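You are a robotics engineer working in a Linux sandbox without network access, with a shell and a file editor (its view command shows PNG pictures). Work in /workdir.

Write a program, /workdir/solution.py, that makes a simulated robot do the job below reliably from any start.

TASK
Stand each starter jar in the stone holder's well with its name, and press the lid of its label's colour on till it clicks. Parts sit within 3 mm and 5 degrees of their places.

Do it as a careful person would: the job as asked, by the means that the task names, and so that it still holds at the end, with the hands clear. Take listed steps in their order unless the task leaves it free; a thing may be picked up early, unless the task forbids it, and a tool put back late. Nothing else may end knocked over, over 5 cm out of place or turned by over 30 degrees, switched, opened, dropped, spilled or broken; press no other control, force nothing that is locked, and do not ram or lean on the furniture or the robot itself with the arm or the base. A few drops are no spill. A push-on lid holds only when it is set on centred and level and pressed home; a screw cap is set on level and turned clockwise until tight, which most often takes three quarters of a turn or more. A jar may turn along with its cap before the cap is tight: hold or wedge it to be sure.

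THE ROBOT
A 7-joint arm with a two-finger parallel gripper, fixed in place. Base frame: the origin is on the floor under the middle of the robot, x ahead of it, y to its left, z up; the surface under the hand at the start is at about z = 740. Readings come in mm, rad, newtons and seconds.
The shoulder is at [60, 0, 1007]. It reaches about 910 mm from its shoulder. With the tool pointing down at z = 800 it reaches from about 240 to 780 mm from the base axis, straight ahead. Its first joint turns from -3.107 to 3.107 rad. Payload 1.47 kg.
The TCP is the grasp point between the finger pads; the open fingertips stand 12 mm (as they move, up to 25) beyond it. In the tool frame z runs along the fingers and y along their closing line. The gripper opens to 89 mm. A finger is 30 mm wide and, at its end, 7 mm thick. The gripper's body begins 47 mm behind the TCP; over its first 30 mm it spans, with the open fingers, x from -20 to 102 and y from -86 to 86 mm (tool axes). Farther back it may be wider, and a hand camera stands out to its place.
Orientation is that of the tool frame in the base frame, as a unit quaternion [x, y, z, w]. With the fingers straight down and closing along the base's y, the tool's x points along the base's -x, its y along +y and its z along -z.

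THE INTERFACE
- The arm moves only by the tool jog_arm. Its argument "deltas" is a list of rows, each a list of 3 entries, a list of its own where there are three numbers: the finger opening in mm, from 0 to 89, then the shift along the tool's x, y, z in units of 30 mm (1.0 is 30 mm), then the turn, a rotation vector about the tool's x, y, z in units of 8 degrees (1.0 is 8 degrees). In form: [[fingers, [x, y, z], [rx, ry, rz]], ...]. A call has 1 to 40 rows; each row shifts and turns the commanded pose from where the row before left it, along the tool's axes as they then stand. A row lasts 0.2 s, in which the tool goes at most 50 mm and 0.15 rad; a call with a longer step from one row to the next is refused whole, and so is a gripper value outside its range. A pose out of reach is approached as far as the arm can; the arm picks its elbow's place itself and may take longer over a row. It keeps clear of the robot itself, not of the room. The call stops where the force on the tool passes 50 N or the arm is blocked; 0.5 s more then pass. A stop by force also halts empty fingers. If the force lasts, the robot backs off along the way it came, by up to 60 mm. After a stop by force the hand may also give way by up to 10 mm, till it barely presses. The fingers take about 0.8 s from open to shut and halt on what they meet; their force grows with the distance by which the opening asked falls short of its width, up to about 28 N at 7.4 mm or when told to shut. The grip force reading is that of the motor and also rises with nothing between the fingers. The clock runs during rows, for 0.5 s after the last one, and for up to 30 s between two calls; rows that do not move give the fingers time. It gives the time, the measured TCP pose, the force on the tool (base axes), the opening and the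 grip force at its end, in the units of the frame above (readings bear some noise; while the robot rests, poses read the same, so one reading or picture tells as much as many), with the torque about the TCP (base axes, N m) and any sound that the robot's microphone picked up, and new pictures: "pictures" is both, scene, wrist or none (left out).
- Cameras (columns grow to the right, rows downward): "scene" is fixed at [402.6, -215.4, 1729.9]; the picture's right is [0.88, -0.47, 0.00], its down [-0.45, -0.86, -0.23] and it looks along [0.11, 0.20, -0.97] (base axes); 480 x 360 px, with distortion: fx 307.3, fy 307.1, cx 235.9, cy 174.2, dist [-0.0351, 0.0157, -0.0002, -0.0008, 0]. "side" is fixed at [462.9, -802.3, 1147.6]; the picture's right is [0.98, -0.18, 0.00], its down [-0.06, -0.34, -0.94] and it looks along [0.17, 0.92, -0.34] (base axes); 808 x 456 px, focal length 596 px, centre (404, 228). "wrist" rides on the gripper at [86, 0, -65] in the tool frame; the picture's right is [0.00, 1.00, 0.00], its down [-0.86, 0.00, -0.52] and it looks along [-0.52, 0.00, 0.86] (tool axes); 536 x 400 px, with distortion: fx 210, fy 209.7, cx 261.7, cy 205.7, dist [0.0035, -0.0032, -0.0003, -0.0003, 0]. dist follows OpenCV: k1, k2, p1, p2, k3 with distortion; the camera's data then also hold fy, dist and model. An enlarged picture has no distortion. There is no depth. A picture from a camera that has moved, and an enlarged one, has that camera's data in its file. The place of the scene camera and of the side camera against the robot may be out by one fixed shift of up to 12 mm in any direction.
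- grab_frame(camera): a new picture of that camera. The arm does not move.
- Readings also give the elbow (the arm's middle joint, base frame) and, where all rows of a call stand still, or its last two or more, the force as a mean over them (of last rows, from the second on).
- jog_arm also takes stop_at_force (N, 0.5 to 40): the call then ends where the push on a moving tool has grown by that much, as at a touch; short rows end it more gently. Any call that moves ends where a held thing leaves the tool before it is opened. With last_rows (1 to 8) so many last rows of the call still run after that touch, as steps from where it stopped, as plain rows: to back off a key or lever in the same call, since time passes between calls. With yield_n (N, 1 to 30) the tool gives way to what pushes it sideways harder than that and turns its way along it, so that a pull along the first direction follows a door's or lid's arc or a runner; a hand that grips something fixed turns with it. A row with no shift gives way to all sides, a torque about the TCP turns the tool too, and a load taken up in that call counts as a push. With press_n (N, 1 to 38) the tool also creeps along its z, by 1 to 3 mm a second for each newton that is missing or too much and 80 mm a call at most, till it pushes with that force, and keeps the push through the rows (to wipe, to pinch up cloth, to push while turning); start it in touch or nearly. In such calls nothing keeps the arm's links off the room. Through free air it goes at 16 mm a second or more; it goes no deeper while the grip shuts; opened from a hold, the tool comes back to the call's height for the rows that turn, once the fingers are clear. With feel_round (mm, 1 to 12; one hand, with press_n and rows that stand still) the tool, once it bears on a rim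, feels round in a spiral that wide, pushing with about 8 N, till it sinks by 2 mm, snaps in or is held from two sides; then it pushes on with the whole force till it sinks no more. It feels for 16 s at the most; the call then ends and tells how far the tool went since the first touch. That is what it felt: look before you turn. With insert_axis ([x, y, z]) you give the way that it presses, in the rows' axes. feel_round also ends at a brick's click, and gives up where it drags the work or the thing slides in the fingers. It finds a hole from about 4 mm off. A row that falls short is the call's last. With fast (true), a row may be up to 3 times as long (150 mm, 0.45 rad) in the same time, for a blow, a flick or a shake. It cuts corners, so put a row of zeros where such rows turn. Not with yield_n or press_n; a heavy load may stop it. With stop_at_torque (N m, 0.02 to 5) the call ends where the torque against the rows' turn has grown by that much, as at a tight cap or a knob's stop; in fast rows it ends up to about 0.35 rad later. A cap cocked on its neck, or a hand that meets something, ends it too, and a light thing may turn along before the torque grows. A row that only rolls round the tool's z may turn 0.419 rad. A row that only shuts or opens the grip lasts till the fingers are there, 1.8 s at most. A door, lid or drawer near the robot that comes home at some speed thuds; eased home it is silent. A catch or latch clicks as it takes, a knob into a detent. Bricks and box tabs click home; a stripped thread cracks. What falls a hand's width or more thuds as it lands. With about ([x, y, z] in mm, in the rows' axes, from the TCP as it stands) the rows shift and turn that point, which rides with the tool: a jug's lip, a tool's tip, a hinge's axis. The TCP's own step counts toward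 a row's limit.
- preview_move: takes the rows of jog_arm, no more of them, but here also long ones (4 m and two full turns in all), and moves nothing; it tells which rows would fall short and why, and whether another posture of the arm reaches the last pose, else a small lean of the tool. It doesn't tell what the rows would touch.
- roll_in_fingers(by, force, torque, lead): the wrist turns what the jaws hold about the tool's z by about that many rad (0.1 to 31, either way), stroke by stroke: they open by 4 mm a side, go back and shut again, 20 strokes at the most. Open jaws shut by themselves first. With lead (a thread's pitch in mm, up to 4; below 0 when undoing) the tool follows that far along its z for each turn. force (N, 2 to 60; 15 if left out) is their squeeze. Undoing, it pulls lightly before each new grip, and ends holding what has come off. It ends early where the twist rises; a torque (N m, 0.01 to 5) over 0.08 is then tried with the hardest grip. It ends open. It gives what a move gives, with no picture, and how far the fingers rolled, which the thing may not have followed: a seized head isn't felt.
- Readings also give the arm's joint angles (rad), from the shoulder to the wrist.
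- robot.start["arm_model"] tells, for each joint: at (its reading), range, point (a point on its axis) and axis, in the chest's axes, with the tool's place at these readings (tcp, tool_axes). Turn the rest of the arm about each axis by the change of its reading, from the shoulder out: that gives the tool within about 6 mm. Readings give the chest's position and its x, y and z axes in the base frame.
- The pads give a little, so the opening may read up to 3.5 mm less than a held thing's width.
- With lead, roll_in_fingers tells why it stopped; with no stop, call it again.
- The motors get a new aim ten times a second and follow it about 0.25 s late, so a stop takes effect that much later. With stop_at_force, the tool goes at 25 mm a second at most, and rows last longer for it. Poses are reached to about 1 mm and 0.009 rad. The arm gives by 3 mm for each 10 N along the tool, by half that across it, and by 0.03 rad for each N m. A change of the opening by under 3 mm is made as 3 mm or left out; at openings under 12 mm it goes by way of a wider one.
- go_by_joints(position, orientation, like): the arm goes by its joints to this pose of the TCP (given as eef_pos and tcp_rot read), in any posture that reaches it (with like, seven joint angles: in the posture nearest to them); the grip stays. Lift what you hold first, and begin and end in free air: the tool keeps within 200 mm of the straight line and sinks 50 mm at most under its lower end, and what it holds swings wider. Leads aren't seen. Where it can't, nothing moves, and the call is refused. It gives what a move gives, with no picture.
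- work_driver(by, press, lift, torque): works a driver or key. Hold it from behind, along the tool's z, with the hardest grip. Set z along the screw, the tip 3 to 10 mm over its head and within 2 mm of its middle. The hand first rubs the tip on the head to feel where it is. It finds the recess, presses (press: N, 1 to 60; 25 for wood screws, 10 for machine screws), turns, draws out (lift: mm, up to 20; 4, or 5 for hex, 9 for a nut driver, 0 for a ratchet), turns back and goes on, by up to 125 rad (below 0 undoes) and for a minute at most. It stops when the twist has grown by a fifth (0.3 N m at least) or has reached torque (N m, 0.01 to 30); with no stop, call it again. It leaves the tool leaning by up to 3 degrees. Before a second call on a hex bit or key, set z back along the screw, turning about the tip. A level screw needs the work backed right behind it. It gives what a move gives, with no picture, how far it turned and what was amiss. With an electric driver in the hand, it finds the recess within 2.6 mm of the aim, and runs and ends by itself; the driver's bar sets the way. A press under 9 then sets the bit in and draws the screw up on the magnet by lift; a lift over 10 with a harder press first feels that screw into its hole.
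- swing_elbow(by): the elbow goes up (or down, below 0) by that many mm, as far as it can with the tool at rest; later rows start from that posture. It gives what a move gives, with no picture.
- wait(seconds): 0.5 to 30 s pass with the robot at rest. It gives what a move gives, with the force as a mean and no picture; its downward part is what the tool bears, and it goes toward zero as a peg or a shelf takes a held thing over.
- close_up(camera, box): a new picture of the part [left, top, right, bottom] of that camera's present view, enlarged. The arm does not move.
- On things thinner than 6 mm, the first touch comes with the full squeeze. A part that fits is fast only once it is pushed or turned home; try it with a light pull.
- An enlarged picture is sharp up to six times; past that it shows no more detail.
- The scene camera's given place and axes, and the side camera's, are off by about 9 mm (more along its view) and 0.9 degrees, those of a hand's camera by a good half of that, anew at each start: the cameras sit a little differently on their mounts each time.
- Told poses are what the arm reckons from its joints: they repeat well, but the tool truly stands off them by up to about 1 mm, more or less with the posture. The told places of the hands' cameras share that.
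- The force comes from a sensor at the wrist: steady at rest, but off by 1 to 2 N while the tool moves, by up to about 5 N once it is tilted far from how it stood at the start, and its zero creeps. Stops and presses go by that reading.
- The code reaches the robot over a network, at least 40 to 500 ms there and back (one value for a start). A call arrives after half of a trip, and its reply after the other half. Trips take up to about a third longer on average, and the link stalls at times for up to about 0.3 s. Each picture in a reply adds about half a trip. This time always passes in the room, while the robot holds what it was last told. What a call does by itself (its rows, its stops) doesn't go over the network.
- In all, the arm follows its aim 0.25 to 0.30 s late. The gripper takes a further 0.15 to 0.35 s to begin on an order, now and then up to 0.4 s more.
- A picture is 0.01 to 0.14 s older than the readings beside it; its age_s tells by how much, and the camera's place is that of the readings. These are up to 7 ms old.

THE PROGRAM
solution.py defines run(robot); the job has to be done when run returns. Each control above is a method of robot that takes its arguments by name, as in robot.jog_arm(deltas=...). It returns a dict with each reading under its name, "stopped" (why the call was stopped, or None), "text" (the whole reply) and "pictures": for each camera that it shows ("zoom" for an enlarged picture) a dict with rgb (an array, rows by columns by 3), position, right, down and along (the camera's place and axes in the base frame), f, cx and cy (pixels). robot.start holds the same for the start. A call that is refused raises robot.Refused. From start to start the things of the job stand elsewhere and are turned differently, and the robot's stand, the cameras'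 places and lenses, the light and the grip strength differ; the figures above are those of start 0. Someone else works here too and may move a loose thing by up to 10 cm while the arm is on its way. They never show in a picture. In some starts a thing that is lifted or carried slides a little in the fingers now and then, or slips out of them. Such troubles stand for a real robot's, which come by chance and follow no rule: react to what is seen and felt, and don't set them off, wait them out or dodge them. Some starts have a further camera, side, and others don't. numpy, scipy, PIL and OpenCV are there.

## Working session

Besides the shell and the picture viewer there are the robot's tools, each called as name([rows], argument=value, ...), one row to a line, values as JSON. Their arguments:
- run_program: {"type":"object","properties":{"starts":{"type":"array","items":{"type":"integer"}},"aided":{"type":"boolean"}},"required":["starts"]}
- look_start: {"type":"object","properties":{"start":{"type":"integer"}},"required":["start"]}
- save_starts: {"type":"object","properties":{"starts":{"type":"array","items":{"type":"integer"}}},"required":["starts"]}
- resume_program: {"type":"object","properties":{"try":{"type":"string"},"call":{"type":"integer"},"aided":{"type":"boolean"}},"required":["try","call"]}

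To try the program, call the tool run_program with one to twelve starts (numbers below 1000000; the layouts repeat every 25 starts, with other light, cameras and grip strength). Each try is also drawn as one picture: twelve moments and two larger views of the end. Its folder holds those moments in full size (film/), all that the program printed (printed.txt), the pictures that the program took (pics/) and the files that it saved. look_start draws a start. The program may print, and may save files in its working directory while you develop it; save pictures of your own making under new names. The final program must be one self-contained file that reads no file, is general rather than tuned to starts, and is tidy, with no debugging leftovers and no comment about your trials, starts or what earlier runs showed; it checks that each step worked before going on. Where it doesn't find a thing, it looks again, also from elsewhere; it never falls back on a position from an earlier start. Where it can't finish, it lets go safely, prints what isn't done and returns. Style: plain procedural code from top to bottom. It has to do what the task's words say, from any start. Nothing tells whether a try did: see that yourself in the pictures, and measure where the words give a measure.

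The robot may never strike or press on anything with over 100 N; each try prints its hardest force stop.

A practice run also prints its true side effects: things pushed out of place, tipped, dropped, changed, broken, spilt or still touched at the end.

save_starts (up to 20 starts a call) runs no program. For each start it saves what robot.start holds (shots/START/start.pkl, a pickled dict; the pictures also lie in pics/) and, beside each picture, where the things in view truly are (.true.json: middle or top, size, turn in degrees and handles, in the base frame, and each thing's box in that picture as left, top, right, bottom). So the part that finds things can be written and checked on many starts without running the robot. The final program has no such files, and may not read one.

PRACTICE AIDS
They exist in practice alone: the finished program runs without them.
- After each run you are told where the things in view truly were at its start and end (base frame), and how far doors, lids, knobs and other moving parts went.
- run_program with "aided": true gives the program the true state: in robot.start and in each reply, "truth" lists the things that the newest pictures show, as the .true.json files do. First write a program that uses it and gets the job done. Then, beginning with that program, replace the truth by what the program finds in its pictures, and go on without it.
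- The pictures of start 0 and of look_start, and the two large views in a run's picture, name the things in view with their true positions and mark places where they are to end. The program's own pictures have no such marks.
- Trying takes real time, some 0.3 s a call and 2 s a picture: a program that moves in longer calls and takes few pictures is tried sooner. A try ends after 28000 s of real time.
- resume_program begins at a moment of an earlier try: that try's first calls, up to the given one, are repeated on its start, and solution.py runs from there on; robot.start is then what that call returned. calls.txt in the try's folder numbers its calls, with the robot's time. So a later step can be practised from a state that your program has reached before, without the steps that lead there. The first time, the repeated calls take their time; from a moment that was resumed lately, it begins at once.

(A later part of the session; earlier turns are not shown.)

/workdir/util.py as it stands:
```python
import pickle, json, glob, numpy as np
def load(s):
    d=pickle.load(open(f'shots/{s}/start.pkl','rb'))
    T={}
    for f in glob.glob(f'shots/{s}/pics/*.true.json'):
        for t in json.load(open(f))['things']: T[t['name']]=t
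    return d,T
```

View /workdir/pics/m0.png

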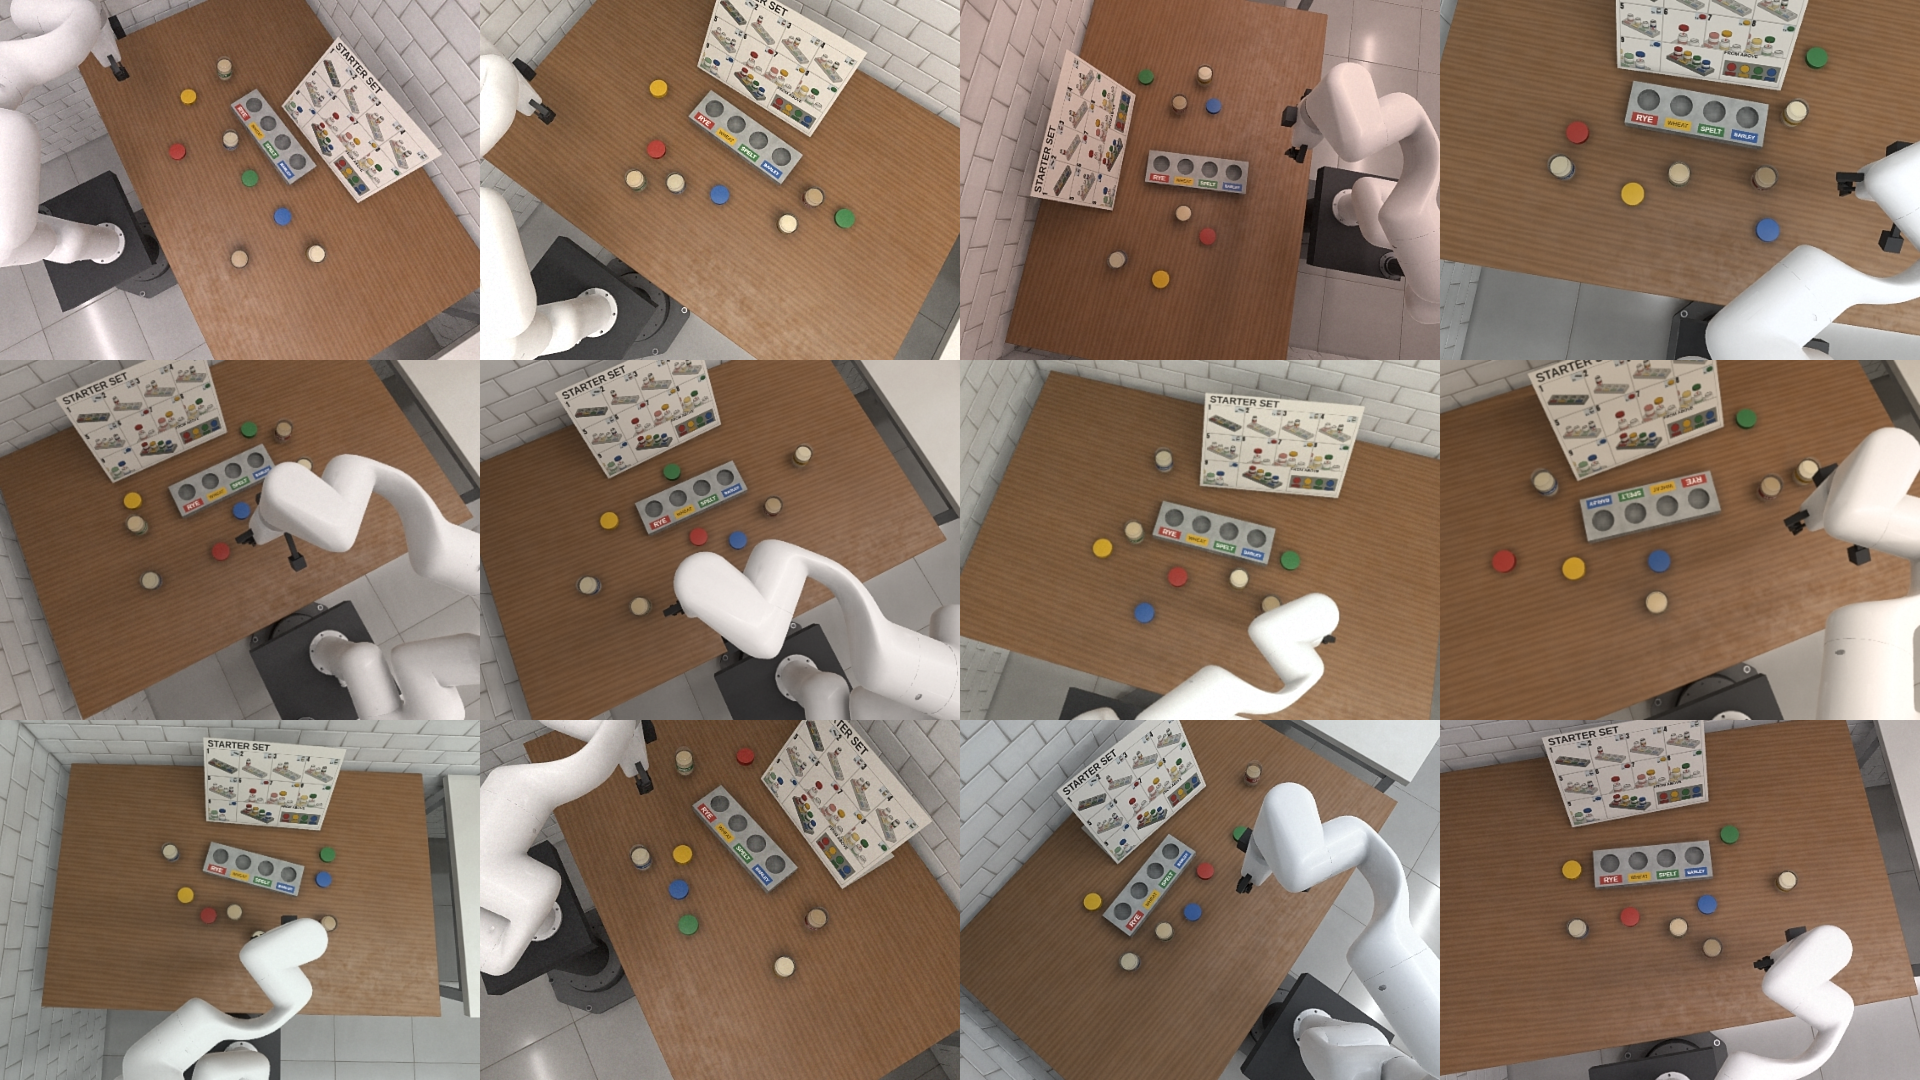

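View /workdir/pics/m1.png

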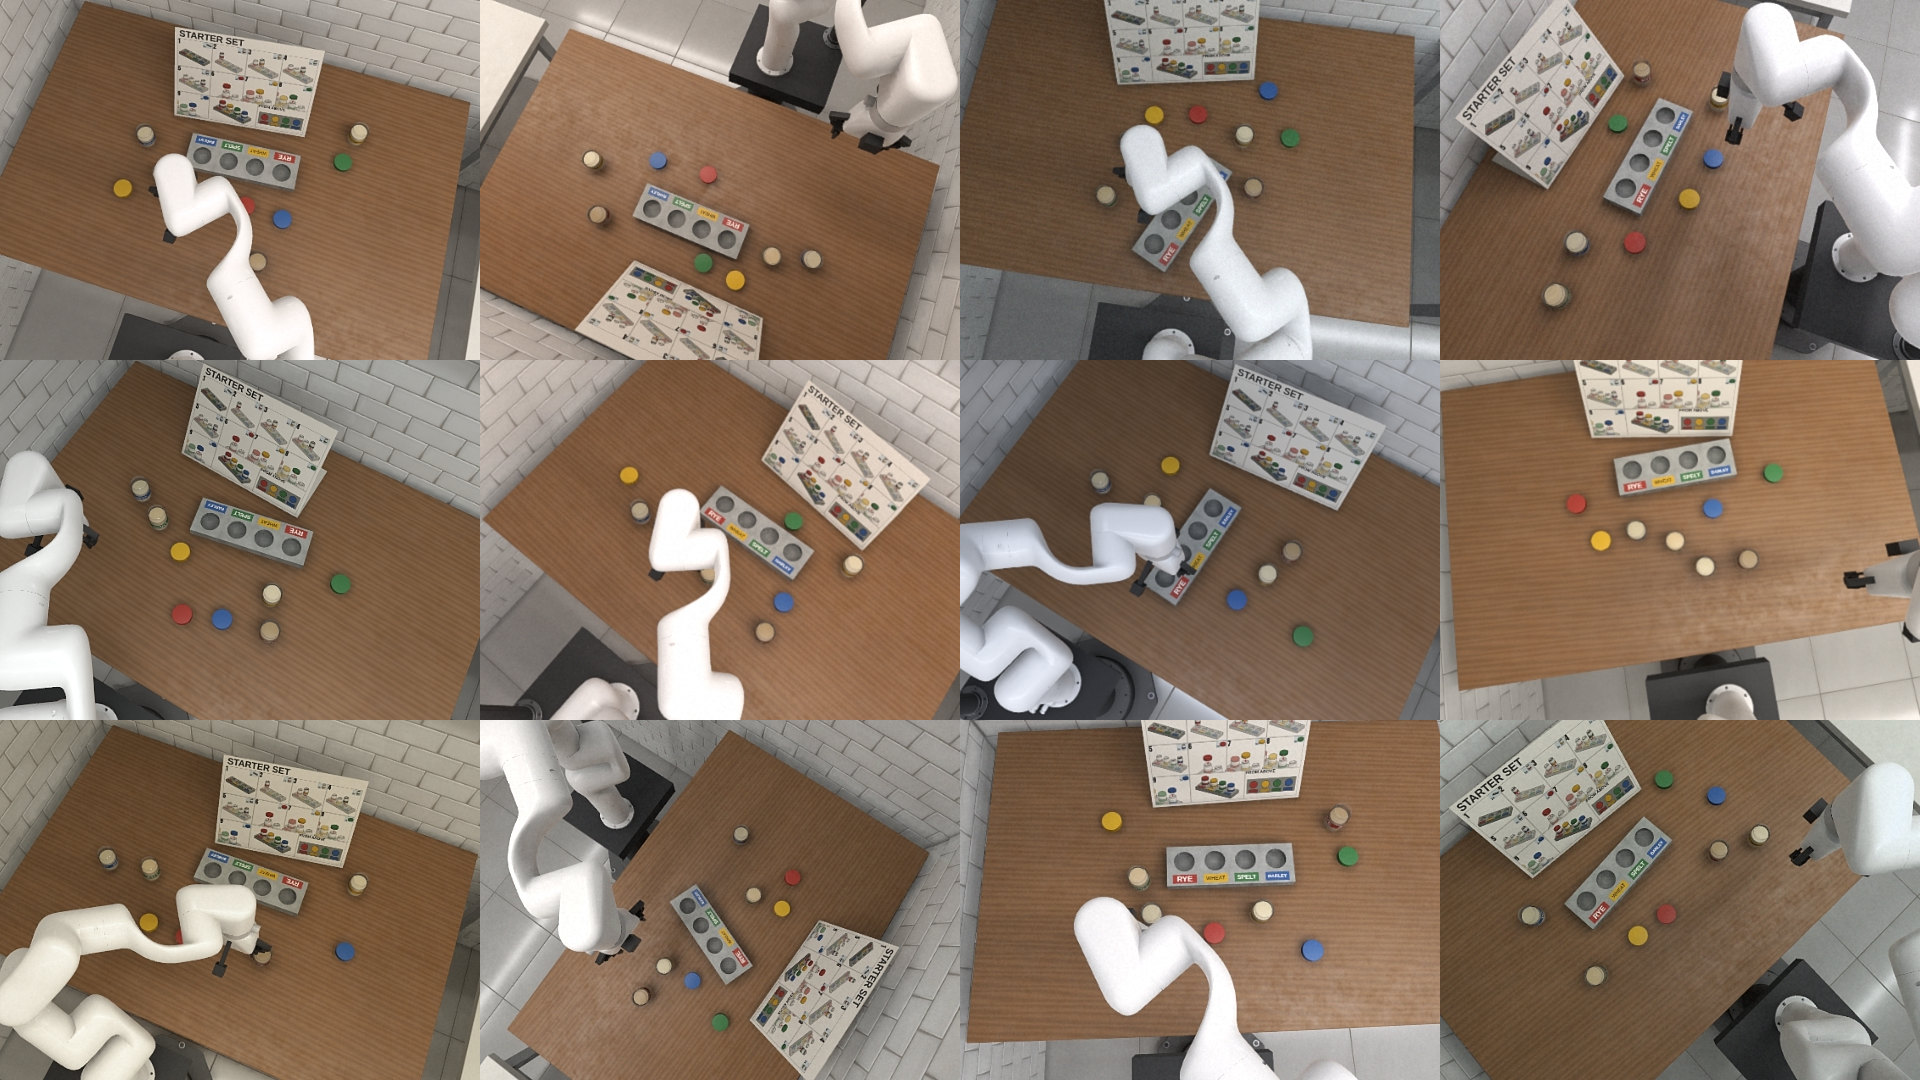

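```bash
cd /workdir; python3 -c "
from util import *
import cv2
ims=[load(s)[0]['pictures']['side']['rgb'] for s in [1,2,3,6,7,12]]
m=np.vstack([np.hstack(ims[i*2:i*2+2]) for i in range(3)])
cv2.imwrite(f'pics/ms.png',m[...,::-1])
ims=[load(s)[0]['pictures']['wrist']['rgb'] for s in [1,2,3,4,6,7,12,14,18]]
m=np.vstack([np.hstack(ims[i*3:i*3+3]) for i in range(3)])
cv2.imwrite(f'pics/mw.png',m[...,::-1])
for s in range(40):
    d,T=load(s)
    p=d['pictures']['wrist']
    print(s,d['pictures']['side']['position'],d['chest position'],d['arm_model']['point'][0],p['cx'],p['cy'],p['fy'],p['dist'], np.round(p['position']-d['eef_pos'],1),p['along'],d['joint angles'])
"
```

```text
0 [ 462.9 -802.3 1147.6] [0.1, 0.0, 1007.0] [60.0, 0.0, 0.0] 261.7 205.7 209.7 [ 0.0035 -0.0032 -0.0003 -0.0003  0.    ] [-86.4   0.6  63.9] [ 0.5175 -0.002  -0.8557] [0.845, -0.054, 0.021, 1.894, -0.002, 1.302, -2.276]
1 [ -196.2 -1058.8  1167.8] [-0.0, 0.0, 1006.8] [60.0, 0.0, 0.0] 261.7 205.7 209.7 [ 0.0035 -0.0032 -0.0003 -0.0003  0.    ] [-86.6  -0.5  64. ] [ 0.5159 -0.0009 -0.8567] [0.778, 0.031, 0.003, 1.848, 0.002, 1.262, -2.36]
2 [ 123.  -728.4 1189.5] [0.0, 0.1, 1007.1] [60.0, 0.0, 0.0] 261.7 205.7 209.7 [ 0.0035 -0.0032 -0.0003 -0.0003  0.    ] [-86.5   0.5  64.2] [ 5.164e-01  6.000e-04 -8.563e-01] [-1.597, -0.876, 0.789, 2.108, 0.583, 1.709, 2.208]
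3 [  -1.9 -816.  1392.6] [-0.1, -0.0, 1006.9] [60.0, 0.0, 0.0] 261.7 205.7 209.7 [ 0.0035 -0.0032 -0.0003 -0.0003  0.    ] [-85.6  -0.4  64. ] [ 5.161e-01  5.000e-04 -8.565e-01] [-1.656, -0.771, 1.038, 1.983, 0.644, 1.609, 2.396]
4 [  31.3 -521.6 1237.6] [0.1, -0.0, 1007.0] [60.0, 0.0, 0.0] 261.7 205.7 209.7 [ 0.0035 -0.0032 -0.0003 -0.0003  0.    ] [-86.7  -0.4  63.9] [ 5.178e-01  7.000e-04 -8.555e-01] [1.419, -0.813, -0.902, 2.166, -0.607, 1.559, -2.429]
5 [ 264.  -702.9 1289.7] [0.1, -0.2, 1006.9] [60.0, 0.0, 0.0] 261.7 205.7 209.7 [ 0.0035 -0.0032 -0.0003 -0.0003  0.    ] [-86.2  -0.7  64.1] [ 0.5153 -0.0021 -0.8571] [1.192, -0.62, -0.541, 2.128, -0.305, 1.566, -2.402]
6 [ 368.5 -834.8 1072.1] [0.0, 0.1, 1006.8] [60.0, 0.0, 0.0] 261.7 205.7 209.7 [ 0.0035 -0.0032 -0.0003 -0.0003  0.    ] [-86.    0.6  64.1] [ 5.148e-01  2.000e-04 -8.573e-01] [-0.693, -0.066, 0.014, 2.037, 0.0, 1.173, 2.463]
7 [ 437.8 -898.3 1077.5] [-0.0, -0.2, 1006.8] [60.0, 0.0, 0.0] 261.7 205.7 209.7 [ 0.0035 -0.0032 -0.0003 -0.0003  0.    ] [-86.   -0.2  64.2] [ 5.161e-01  2.000e-04 -8.565e-01] [-0.663, -0.059, 0.017, 1.902, 0.002, 1.299, 2.496]
8 [ 127.9 -745.3 1151.6] [0.1, 0.1, 1006.9] [60.0, 0.0, 0.0] 261.7 205.7 209.7 [ 0.0035 -0.0032 -0.0003 -0.0003  0.    ] [-85.8  -0.5  64. ] [ 5.173e-01  6.000e-04 -8.558e-01] [-1.752, -0.88, 1.126, 2.136, 0.771, 1.51, 2.257]
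9 [ 210.5 -885.  1229.2] [-0.1, -0.0, 1007.1] [60.0, 0.0, 0.0] 261.7 205.7 209.7 [ 0.0035 -0.0032 -0.0003 -0.0003  0.    ] [-86.3  -0.6  64.2] [ 5.173e-01 -4.000e-04 -8.558e-01] [1.578, -0.679, -1.014, 1.957, -0.562, 1.587, -2.468]
10 [  32.3 -847.8 1264.5] [0.1, 0.1, 1007.1] [60.0, 0.0, 0.0] 261.7 205.7 209.7 [ 0.0035 -0.0032 -0.0003 -0.0003  0.    ] [-85.7   0.4  63.8] [ 5.162e-01 -2.000e-04 -8.565e-01] [-0.881, -0.187, 0.412, 1.944, 0.075, 1.37, 2.651]
11 [  30.6  510.5 1046.8] [-0.0, -0.1, 1007.1] [60.0, 0.0, 0.0] 261.7 205.7 209.7 [ 0.0035 -0.0032 -0.0003 -0.0003  0.    ] [-85.9   0.5  64.1] [ 5.157e-01  4.000e-04 -8.568e-01] [-0.545, -0.204, -0.218, 1.89, -0.045, 1.452, 2.388]
12 [ 348.7 -826.  1150.3] [0.0, 0.0, 1007.0] [60.0, 0.0, 0.0] 261.7 205.7 209.7 [ 0.0035 -0.0032 -0.0003 -0.0003  0.    ] [-86.4  -1.   63.7] [ 5.168e-01 -5.000e-04 -8.561e-01] [1.658, -0.716, -1.089, 2.121, -0.627, 1.436, -2.349]
13 [  36.8 -668.4 1079. ] [0.1, -0.0, 1007.2] [60.0, 0.0, 0.0] 261.7 205.7 209.7 [ 0.0035 -0.0032 -0.0003 -0.0003  0.    ] [-86.7  -0.9  64. ] [ 0.5175 -0.0012 -0.8556] [0.728, -0.22, -0.054, 1.967, -0.012, 1.395, -2.464]
14 [    2.9 -1046.1  1230.1] [0.1, 0.0, 1006.9] [60.0, 0.0, 0.0] 261.7 205.7 209.7 [ 0.0035 -0.0032 -0.0003 -0.0003  0.    ] [-86.4  -0.7  64.3] [ 5.162e-01  5.000e-04 -8.565e-01] [1.534, -0.693, -1.009, 2.11, -0.574, 1.468, -2.426]
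15 [ 146.3 -733.5 1157.6] [-0.3, -0.1, 1007.2] [60.0, 0.0, 0.0] 261.7 205.7 209.7 [ 0.0035 -0.0032 -0.0003 -0.0003  0.    ] [-87.    0.5  63.8] [ 5.188e-01  8.000e-04 -8.549e-01] [-1.735, -0.766, 1.068, 2.051, 0.654, 1.534, 2.297]
16 [ 123.9 -701.6 1245.1] [-0.0, -0.0, 1007.0] [60.0, 0.0, 0.0] 261.7 205.7 209.7 [ 0.0035 -0.0032 -0.0003 -0.0003  0.    ] [-86.4   0.7  64.2] [ 5.174e-01 -3.000e-04 -8.558e-01] [1.143, -0.278, -0.536, 2.037, -0.143, 1.346, -2.484]
17 [ 357.8 -766.3 1062.2] [0.0, -0.1, 1007.0] [60.0, 0.0, 0.0] 261.7 205.7 209.7 [ 0.0035 -0.0032 -0.0003 -0.0003  0.    ] [-86.7  -0.7  64.2] [ 5.175e-01  7.000e-04 -8.557e-01] [1.524, -0.749, -1.065, 2.192, -0.648, 1.412, -2.421]
18 [  276.4 -1221.1  1401.1] [-0.0, 0.0, 1006.9] [60.0, 0.0, 0.0] 261.7 205.7 209.7 [ 0.0035 -0.0032 -0.0003 -0.0003  0.    ] [-86.8  -1.1  64.1] [ 0.5167  0.006  -0.8561] [-1.782, -0.817, 1.127, 2.138, 0.724, 1.47, 2.227]
19 [ 187.3 -665.6 1185.2] [0.0, -0.0, 1006.9] [60.0, 0.0, 0.0] 261.7 205.7 209.7 [ 0.0035 -0.0032 -0.0003 -0.0003  0.    ] [-86.9  -0.9  63.7] [ 5.167e-01 -3.000e-04 -8.562e-01] [-0.485, -0.215, -0.222, 1.939, -0.047, 1.412, 2.445]
20 [ 585.3 -959.5 1101.6] [-0.0, 0.0, 1007.1] [60.0, 0.0, 0.0] 261.7 205.7 209.7 [ 0.0035 -0.0032 -0.0003 -0.0003  0.    ] [-85.8  -0.4  63.8] [ 0.5184  0.0009 -0.8552] [-1.85, -0.82, 1.119, 2.119, 0.721, 1.489, 2.171]
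21 [ 123.  -900.5 1089.1] [0.0, -0.0, 1007.0] [60.0, 0.0, 0.0] 261.7 205.7 209.7 [ 0.0035 -0.0032 -0.0003 -0.0003  0.    ] [-85.8  -1.   63.9] [ 0.5165  0.0012 -0.8563] [-0.63, -0.012, -0.026, 1.831, -0.002, 1.325, 2.485]
22 [ 302.8 -852.8 1185.6] [-0.0, -0.0, 1006.9] [60.0, 0.0, 0.0] 261.7 205.7 209.7 [ 0.0035 -0.0032 -0.0003 -0.0003  0.    ] [-86.9  -0.1  64.1] [ 0.5169 -0.0038 -0.856 ] [1.175, -0.401, -0.623, 2.279, -0.246, 1.204, -2.456]
23 [   27.5 -1037.6  1151.8] [0.1, -0.2, 1007.1] [60.0, 0.0, 0.0] 261.7 205.7 209.7 [ 0.0035 -0.0032 -0.0003 -0.0003  0.    ] [-87.1   0.3  63.8] [ 5.177e-01  1.000e-04 -8.556e-01] [-0.705, -0.229, 0.08, 2.011, 0.019, 1.358, 2.512]
24 [ 346.1 -718.4 1227.9] [0.0, 0.0, 1007.0] [60.0, 0.0, 0.0] 261.7 205.7 209.7 [ 0.0035 -0.0032 -0.0003 -0.0003  0.    ] [-85.7  -0.3  64.2] [ 0.5158  0.0012 -0.8567] [-1.646, -0.887, 1.11, 2.121, 0.766, 1.536, 2.363]
25 [ -99.3  530.1 1091.6] [-0.2, 0.3, 1006.9] [60.0, 0.0, 0.0] 261.7 205.7 209.7 [ 0.0035 -0.0032 -0.0003 -0.0003  0.    ] [-85.6   0.2  64. ] [ 0.5175  0.004  -0.8557] [-1.649, -0.887, 1.108, 2.122, 0.771, 1.536, 2.36]
26 [  30.8  542.5 1280.7] [0.1, -0.1, 1007.2] [60.0, 0.0, 0.0] 261.7 205.7 209.7 [ 0.0035 -0.0032 -0.0003 -0.0003  0.    ] [-87.    0.4  64. ] [ 0.5179  0.001  -0.8555] [-0.885, -0.11, 0.0, 1.81, 0.0, 1.44, 2.255]
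27 [ 105.3 -736.9 1124. ] [-0.0, 0.2, 1006.9] [60.0, 0.0, 0.0] 261.7 205.7 209.7 [ 0.0035 -0.0032 -0.0003 -0.0003  0.    ] [-85.6   0.1  63.9] [ 0.5172 -0.0026 -0.8558] [1.244, -0.482, -0.728, 2.192, -0.323, 1.335, -2.485]
28 [  85.6 -832.9 1443.9] [0.0, 0.1, 1007.0] [60.0, 0.0, 0.0] 261.7 205.7 209.7 [ 0.0035 -0.0032 -0.0003 -0.0003  0.    ] [-85.7   0.6  64. ] [ 0.516  -0.0035 -0.8565] [1.012, -0.291, -0.003, 2.138, 0.0, 1.297, -2.128]
29 [ -46.1 -471.3 1194. ] [-0.1, 0.1, 1007.1] [60.0, 0.0, 0.0] 261.7 205.7 209.7 [ 0.0035 -0.0032 -0.0003 -0.0003  0.    ] [-86.9   0.1  63.7] [ 0.5177  0.0014 -0.8556] [-1.71, -0.874, 1.107, 2.112, 0.757, 1.534, 2.304]
30 [ -20.   619.7 1267.2] [-0.1, -0.1, 1007.0] [60.0, 0.0, 0.0] 261.7 205.7 209.7 [ 0.0035 -0.0032 -0.0003 -0.0003  0.    ] [-85.4   0.1  64.2] [ 0.5173  0.0025 -0.8559] [-1.637, -0.876, 1.1, 2.105, 0.756, 1.546, 2.377]
31 [   56.9 -1083.9  1111.6] [-0.0, 0.1, 1007.2] [60.0, 0.0, 0.0] 261.7 205.7 209.7 [ 0.0035 -0.0032 -0.0003 -0.0003  0.    ] [-86.    0.6  63.7] [ 0.5177 -0.0014 -0.8555] [-0.749, -0.255, 0.281, 2.026, 0.07, 1.36, 2.651]
32 [   -6.3 -1030.   1386.5] [0.1, -0.0, 1007.0] [60.0, 0.0, 0.0] 261.7 205.7 209.7 [ 0.0035 -0.0032 -0.0003 -0.0003  0.    ] [-85.8  -0.6  64. ] [ 0.5152  0.0009 -0.8571] [-1.723, -0.77, 1.059, 2.032, 0.651, 1.555, 2.313]
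33 [  48.2  603.4 1272. ] [-0.1, -0.2, 1006.9] [60.0, 0.0, 0.0] 261.7 205.7 209.7 [ 0.0035 -0.0032 -0.0003 -0.0003  0.    ] [-86.3  -0.7  64. ] [ 0.5179  0.0018 -0.8555] [-0.487, 0.023, -0.101, 1.913, 0.003, 1.206, 2.552]
34 [ 487.1 -956.8 1157.6] [-0.1, -0.1, 1007.0] [60.0, 0.0, 0.0] 261.7 205.7 209.7 [ 0.0035 -0.0032 -0.0003 -0.0003  0.    ] [-86.6  -0.6  64.3] [ 5.173e-01 -7.000e-04 -8.558e-01] [1.148, -0.37, -0.531, 2.012, -0.185, 1.454, -2.473]
35 [ 116.9 -946.3 1166.7] [0.1, -0.1, 1007.2] [60.0, 0.0, 0.0] 261.7 205.7 209.7 [ 0.0035 -0.0032 -0.0003 -0.0003  0.    ] [-87.   -0.4  63.8] [ 0.5161 -0.0017 -0.8566] [1.141, -0.747, -0.548, 2.306, -0.361, 1.51, -2.396]
36 [ 297.  -833.4 1247.6] [0.0, -0.0, 1007.1] [60.0, 0.0, 0.0] 261.7 205.7 209.7 [ 0.0035 -0.0032 -0.0003 -0.0003  0.    ] [-85.7   0.3  64.4] [ 0.5161 -0.0029 -0.8566] [-1.607, -0.892, 0.801, 2.143, 0.597, 1.684, 2.187]
37 [  57.4 -626.4 1292.6] [0.1, -0.0, 1007.0] [60.0, 0.0, 0.0] 261.7 205.7 209.7 [ 0.0035 -0.0032 -0.0003 -0.0003  0.    ] [-86.5  -0.4  64.2] [ 0.5174 -0.0019 -0.8557] [1.67, -0.698, -1.07, 2.089, -0.604, 1.461, -2.344]
38 [ 197.9 -774.4 1124.8] [-0.0, 0.1, 1006.8] [60.0, 0.0, 0.0] 261.7 205.7 209.7 [ 0.0035 -0.0032 -0.0003 -0.0003  0.    ] [-86.   -0.3  64.5] [ 5.172e-01 -1.000e-04 -8.559e-01] [1.203, -0.583, -0.747, 2.236, -0.391, 1.372, -2.515]
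39 [  57.6 -676.9 1164.3] [0.0, 0.1, 1007.0] [60.0, 0.0, 0.0] 261.7 205.7 209.7 [ 0.0035 -0.0032 -0.0003 -0.0003  0.    ] [-86.8  -0.3  63.9] [ 0.5163  0.0009 -0.8565] [1.112, -0.852, -0.63, 2.173, -0.463, 1.698, -2.539]
```

View /workdir/pics/ms.png

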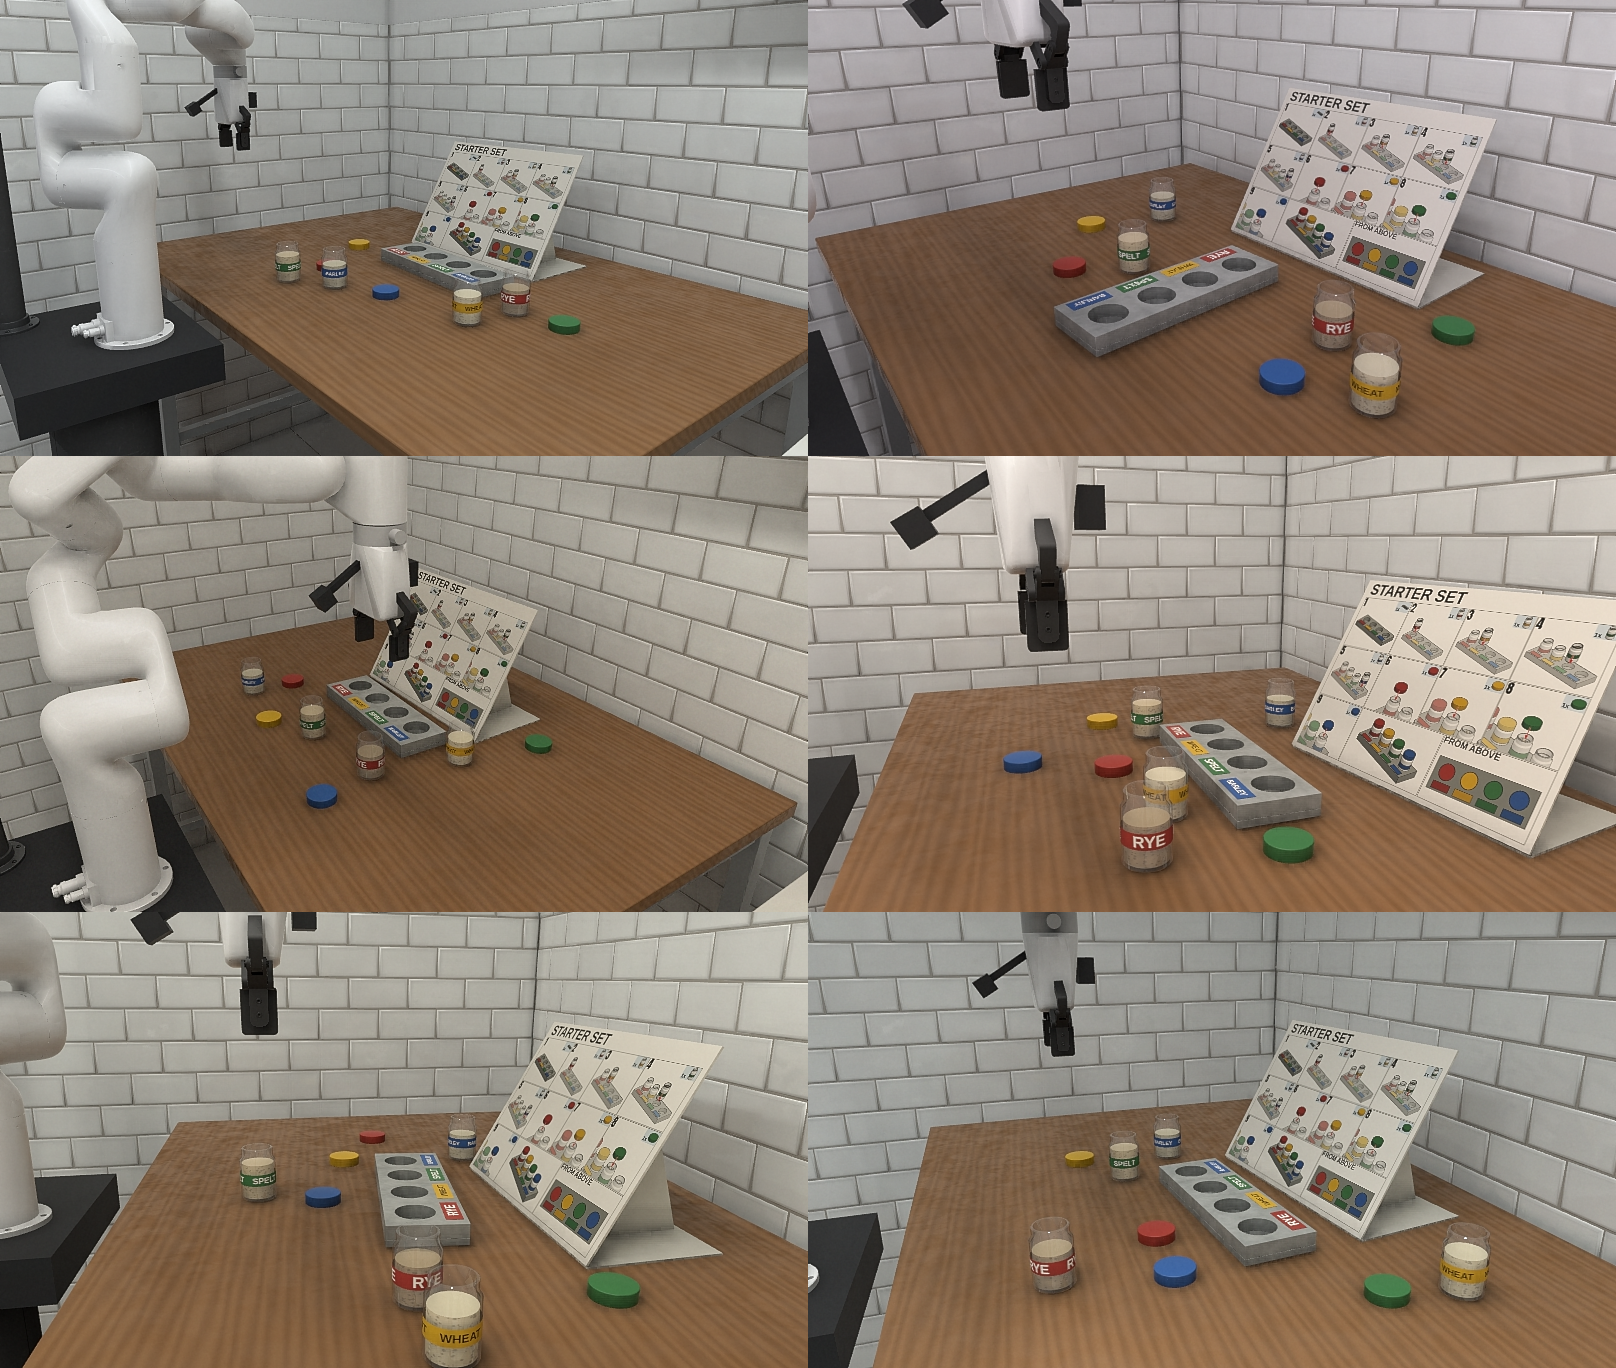

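View /workdir/pics/mw.png

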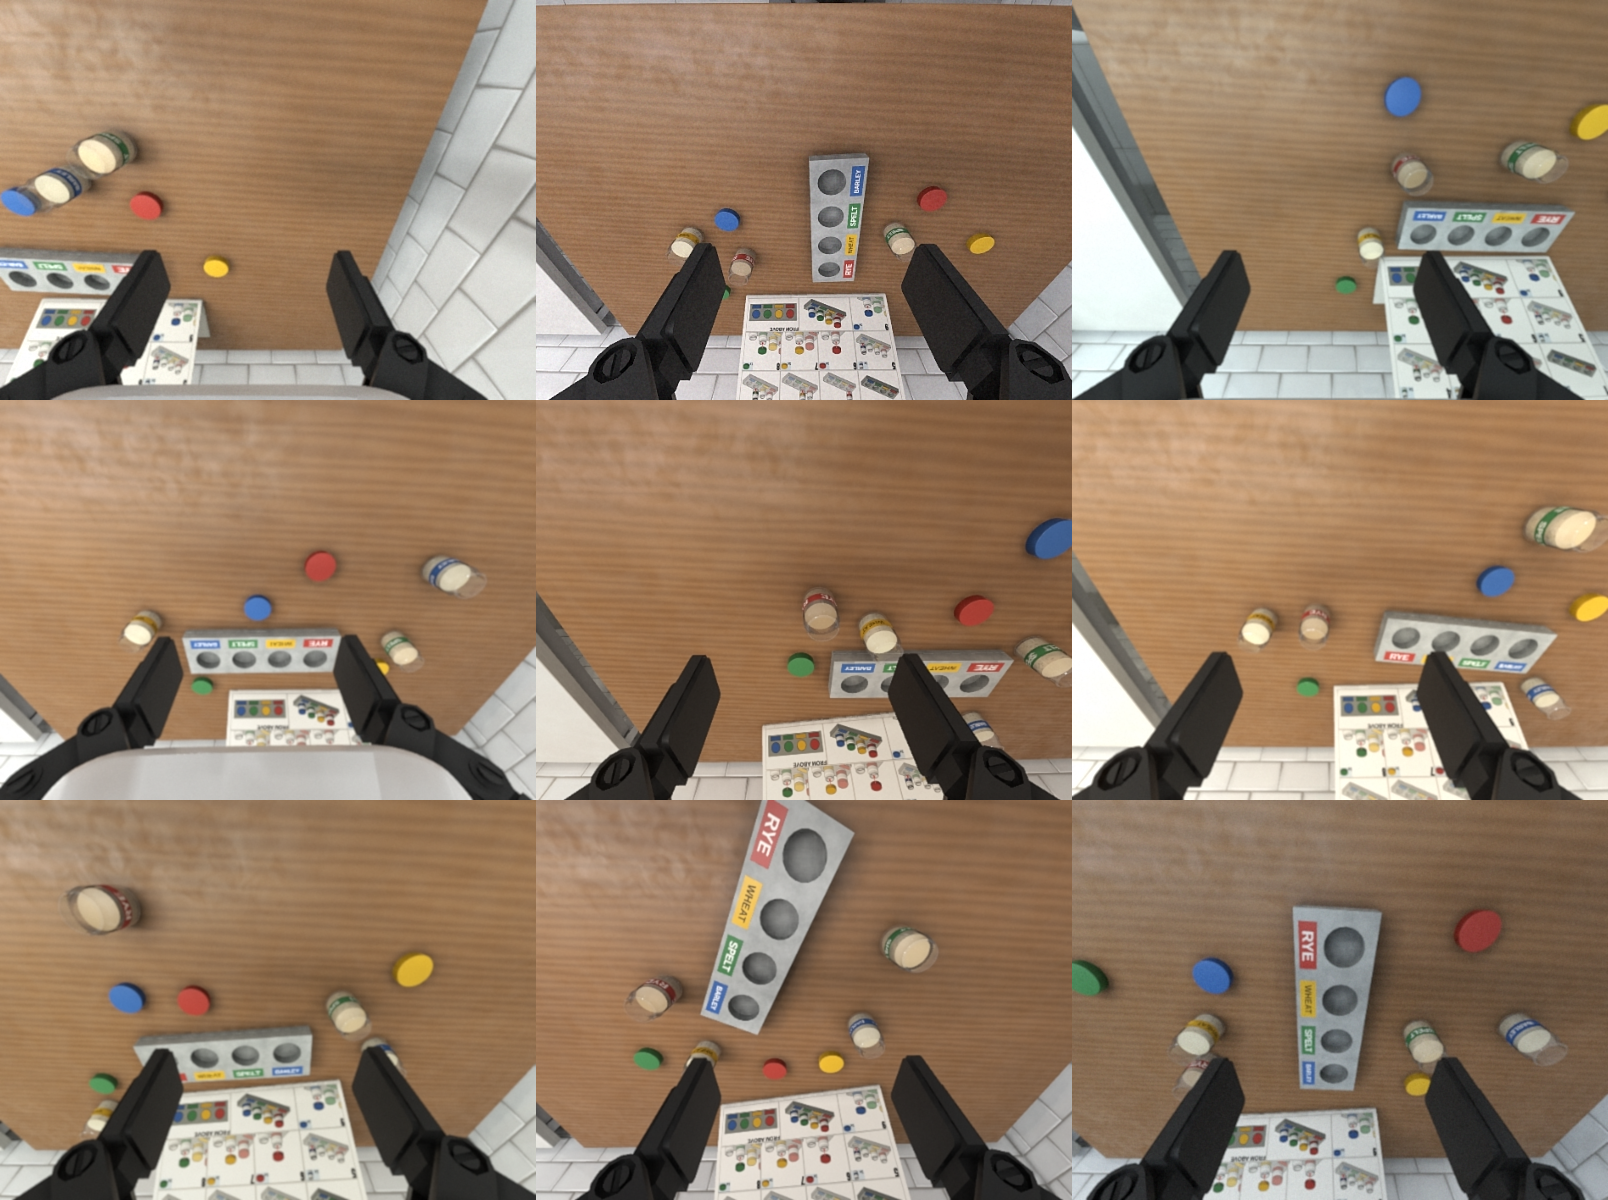

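```bash
cd /workdir; cat > explib.py <<'E'
import numpy as np, pickle, time
from scipy.spatial.transform import Rotation as Rot
class Arm:
    def __init__(s, robot):
        s.r=robot; s.last=robot.start; s.grip=89.0; s.log=[]
    @property
    def p(s): return np.array(s.last['eef_pos'],float)
    @property
    def R(s): return Rot.from_quat(s.last['tcp_rot']).as_matrix()
    def rows(s,p,R,step=40,astep=0.13,grip=None,p0=None,R0=None):
        p0=s.p if p0 is None else p0; R0=s.R if R0 is None else R0
        rv=Rot.from_matrix(R0.T@R).as_rotvec()
        n=int(max(1,np.ceil(np.linalg.norm(p-p0)/step),np.ceil(np.linalg.norm(rv)/astep)))
        g=s.grip if grip is None else grip
        out=[]
        for i in range(n):
            Ri=R0@Rot.from_rotvec(rv*i/n).as_matrix()
            out.append([float(g),(Ri.T@(p-p0)/n/30).tolist(),(np.degrees(rv/n)/8).tolist()])
        return out
    def jog(s,rows,**k):
        for i in range(0,len(rows),40):
            s.last=s.r.jog_arm(deltas=rows[i:i+40],**k)
            if s.last['stopped']: print('STOP',s.last['stopped']); break
        return s.last
    def go(s,p,R=None,step=40,**k):
        p=np.array(p,float); R=s.R if R is None else R
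        s.jog(s.rows(p,R,step),**k)
        return s.last
    def fingers(s,g,n=1):
        s.grip=g; return s.jog([[float(g),[0,0,0],[0,0,0]]]*n)
    def snap(s,tag,cam='wrist',box=None):
        r=s.r.grab_frame(camera=cam) if box is None else s.r.close_up(camera=cam,box=box)
        pic=list(r['pictures'].values())[0]
        s.log.append(dict(tag=tag,cam=cam,box=box,pic=pic,p=s.p,R=s.R,opening=s.last['opening'],q=s.last['joint angles'],truth=r.get('truth')))
        return r
    def save(s): pickle.dump(s.log,open('log.pkl','wb'))
def pose(yaw,tilt=0.0):
    # yaw: direction of the tool's x (camera side) in degrees; tilt: fingers lean toward it
    y=np.radians(yaw); t=np.radians(tilt)
    h=np.array([np.cos(y),np.sin(y),0]); up=np.array([0,0,1.])
    z=-up*np.cos(t)+h*np.sin(t); x=h*np.cos(t)+up*np.sin(t)
    return np.column_stack([x,np.cross(z,x),z])
E
cat explib.py > solution.py; cat >> solution.py <<'E'
def run(robot):
    a=Arm(robot)
    print(robot.start.get('truth'))
    r=a.snap('board','side',[490,80,808,390]); print(r['text']); print({k:(v if k!='rgb' else v.shape) for k,v in r['pictures']['zoom'].items()})
    a.snap('rye','side',[210,320,330,430])
    a.snap('lid','side',[390,320,470,390])
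    a.snap('holder','side',[380,200,560,335])
    t=time.time()
    r=a.go([450,250,1000],pose(90)); print(r['text'],time.time()-t)
    r=a.go([500,100,1000],pose(0)); print(r['text'])
    r=a.snap('w0'); print(r['text'])
    r=robot.preview_move(deltas=a.rows(np.array([800,0,800.]),pose(0),step=100)); print(r['text'], list(r))
    r=a.go([640,61,950],pose(0,20)); print(r['text'])
    a.snap('w1')
    r=a.snap('w1z','wrist',[0,0,536,400]); print({k:(v if k!='rgb' else v.shape) for k,v in r['pictures']['zoom'].items()})
    r=a.snap('w1z','wrist',[200,100,340,200]); print({k:(v if k!='rgb' else v.shape) for k,v in r['pictures']['zoom'].items()})
    a.go([640,61,950],pose(0,0))
    a.go([566,106,900],pose(0,0)); a.snap('jar900')
    a.go([566,106,850],pose(0,0)); a.snap('jar850')
    r=a.go([566,106,805],pose(0,0)); a.snap('jar805'); print(r['text'])
    a.snap('grip','side',[290,120,450,290])
    r=a.fingers(40); print(r['text'])
    a.snap('held')
    a.snap('grip','side',[290,120,450,290])
    r=a.go([566,106,900]); print(r['text'])
    r=robot.wait(seconds=0.5); print(r['text'])
    a.snap('held')
    r=a.go([566,106,815]);
    r=a.go([566,106,800],stop_at_force=4); print(r['text'])
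    r=a.fingers(89); print(r['text'])
    a.go([566,106,900])
    a.save()
E
```

```text
(no output)
```

run_program(starts=[0], aided=true)

```text
start 0: the program ran to its end; ended at 31 s after 30 calls; force stops 0; side effects: none; picture: runs/003_start0/film.png
truly, at the start (base frame, mm): jar holder middle [701.0, 61.0, 756.0], turned -84.0 degrees; rye starter jar middle [411.0, -241.0, 781.0], turned -78.0 degrees; wheat starter jar middle [622.0, -337.0, 781.0], turned 107.0 degrees; spelt starter jar middle [672.0, 353.0, 781.0], turned -53.0 degrees; barley starter jar middle [566.0, 106.0, 781.0], turned -128.0 degrees; red lid middle [393.0, 164.0, 748.0], turned 79.0 degrees; yellow lid middle [515.0, 329.0, 748.0], turned 114.0 degrees; green lid middle [563.0, -32.0, 748.0], turned 12.0 degrees; blue lid middle [596.0, -192.0, 748.0], turned -12.0 degrees
truly, at the end (base frame, mm): jar holder middle [701.0, 61.0, 756.0], turned -84.0 degrees; rye starter jar middle [411.0, -241.0, 781.0], turned -78.0 degrees; wheat starter jar middle [622.0, -337.0, 781.0], turned 107.0 degrees; spelt starter jar middle [672.0, 353.0, 781.0], turned -53.0 degrees; barley starter jar middle [565.0, 106.0, 781.0], turned -128.0 degrees; red lid middle [393.0, 164.0, 748.0], turned 79.0 degrees; yellow lid middle [515.0, 329.0, 748.0], turned 114.0 degrees; green lid middle [563.0, -32.0, 748.0], turned 12.0 degrees; blue lid middle [596.0, -192.0, 748.0], turned -12.0 degrees; leaflet middle [910.0, -51.0, 873.0], turned -83.0 degrees
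n: [0.1, 0.0, 1007.0]
chest axes: [[1.0, 0.0, 0.0], [0.0, 1.0, 0.0], [0.0, 0.0, 1.0]]
t: 20.2
eef_pos: [566.7, 106.0, 805.0]
tcp_rot: [1.0, 0.002, 0.0, -0.001]
ft_force: [-0.4, 0.5, 0.4]
mean force: [-0.11, 0.23, 0.25]
ft_torque: [-0.03, -0.04, -0.01]
opening: 54.1
grasp_force: 28.2
joint angles: [0.398, 0.391, -0.201, 2.042, 0.117, 0.719, 0.12]
elbow: [210.9, 52.0, 1258.0]
joints allow a turn about the tool's z of: [3.491, -3.84]
chest position: [0.1, 0.0, 1007.0]
chest axes: [[1.0, 0.0, 0.0], [0.0, 1.0, 0.0], [0.0, 0.0, 1.0]]
t: 22.6
eef_pos: [565.5, 106.7, 900.3]
tcp_rot: [1.0, 0.001, 0.0, 0.0]
ft_force: [-0.1, 0.2, -1.7]
ft_torque: [-0.03, -0.01, 0.0]
opening: 54.1
grasp_force: 27.8
joint angles: [0.408, 0.229, -0.215, 1.962, 0.059, 0.956, 0.162]
elbow: [171.0, 36.1, 1281.2]
joints allow a turn about the tool's z of: [2.967, -3.316]
chest position: [0.1, 0.0, 1007.0]
chest axes: [[1.0, 0.0, 0.0], [0.0, 1.0, 0.0], [0.0, 0.0, 1.0]]
t: 23.8
eef_pos: [565.5, 106.7, 900.0]
tcp_rot: [1.0, 0.001, 0.0, -0.001]
ft_force: [-0.2, 0.1, -1.9]
mean force: [-0.13, 0.12, -1.78]
ft_torque: [0.0, -0.03, 0.0]
opening: 54.1
grasp_force: 27.5
joint angles: [0.408, 0.229, -0.215, 1.962, 0.061, 0.956, 0.162]
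elbow: [171.0, 36.1, 1281.2]
chest position: [0.1, 0.0, 1007.0]
chest axes: [[1.0, 0.0, 0.0], [0.0, 1.0, 0.0], [0.0, 0.0, 1.0]]
STOP stopped in row 1: the force on the tool changed by as much as was asked; the commanded pose now lies on the row's line, as far along as the tool got
t: 27.2
eef_pos: [566.0, 105.7, 805.1]
tcp_rot: [1.0, 0.002, 0.0, -0.001]
ft_force: [0.1, 0.2, -1.8]
ft_torque: [-0.02, 0.01, 0.0]
opening: 54.1
grasp_force: 27.5
joint angles: [0.384, 0.387, -0.187, 2.044, 0.108, 0.719, 0.126]
elbow: [211.0, 49.9, 1259.0]
joints allow a turn about the tool's z of: [3.491, -3.84]
chest position: [0.1, 0.0, 1007.0]
chest axes: [[1.0, 0.0, 0.0], [0.0, 1.0, 0.0], [0.0, 0.0, 1.0]]
stopped in row 1: the force on the tool changed by as much as was asked; the commanded pose now lies on the row's line, as far along as the tool got
t: 28.8
eef_pos: [566.2, 105.7, 805.3]
tcp_rot: [1.0, 0.002, 0.0, -0.001]
ft_force: [0.0, 0.1, 0.1]
mean force: [-0.08, 0.09, -0.24]
ft_torque: [-0.01, -0.01, 0.0]
opening: 88.9
grasp_force: 0.0
joint angles: [0.384, 0.387, -0.187, 2.044, 0.108, 0.719, 0.127]
elbow: [211.0, 49.9, 1259.0]
joints allow a turn about the tool's z of: [3.491, -3.84]
chest position: [0.1, 0.0, 1007.0]
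chest axes: [[1.0, 0.0, 0.0], [0.0, 1.0, 0.0], [0.0, 0.0, 1.0]]
```

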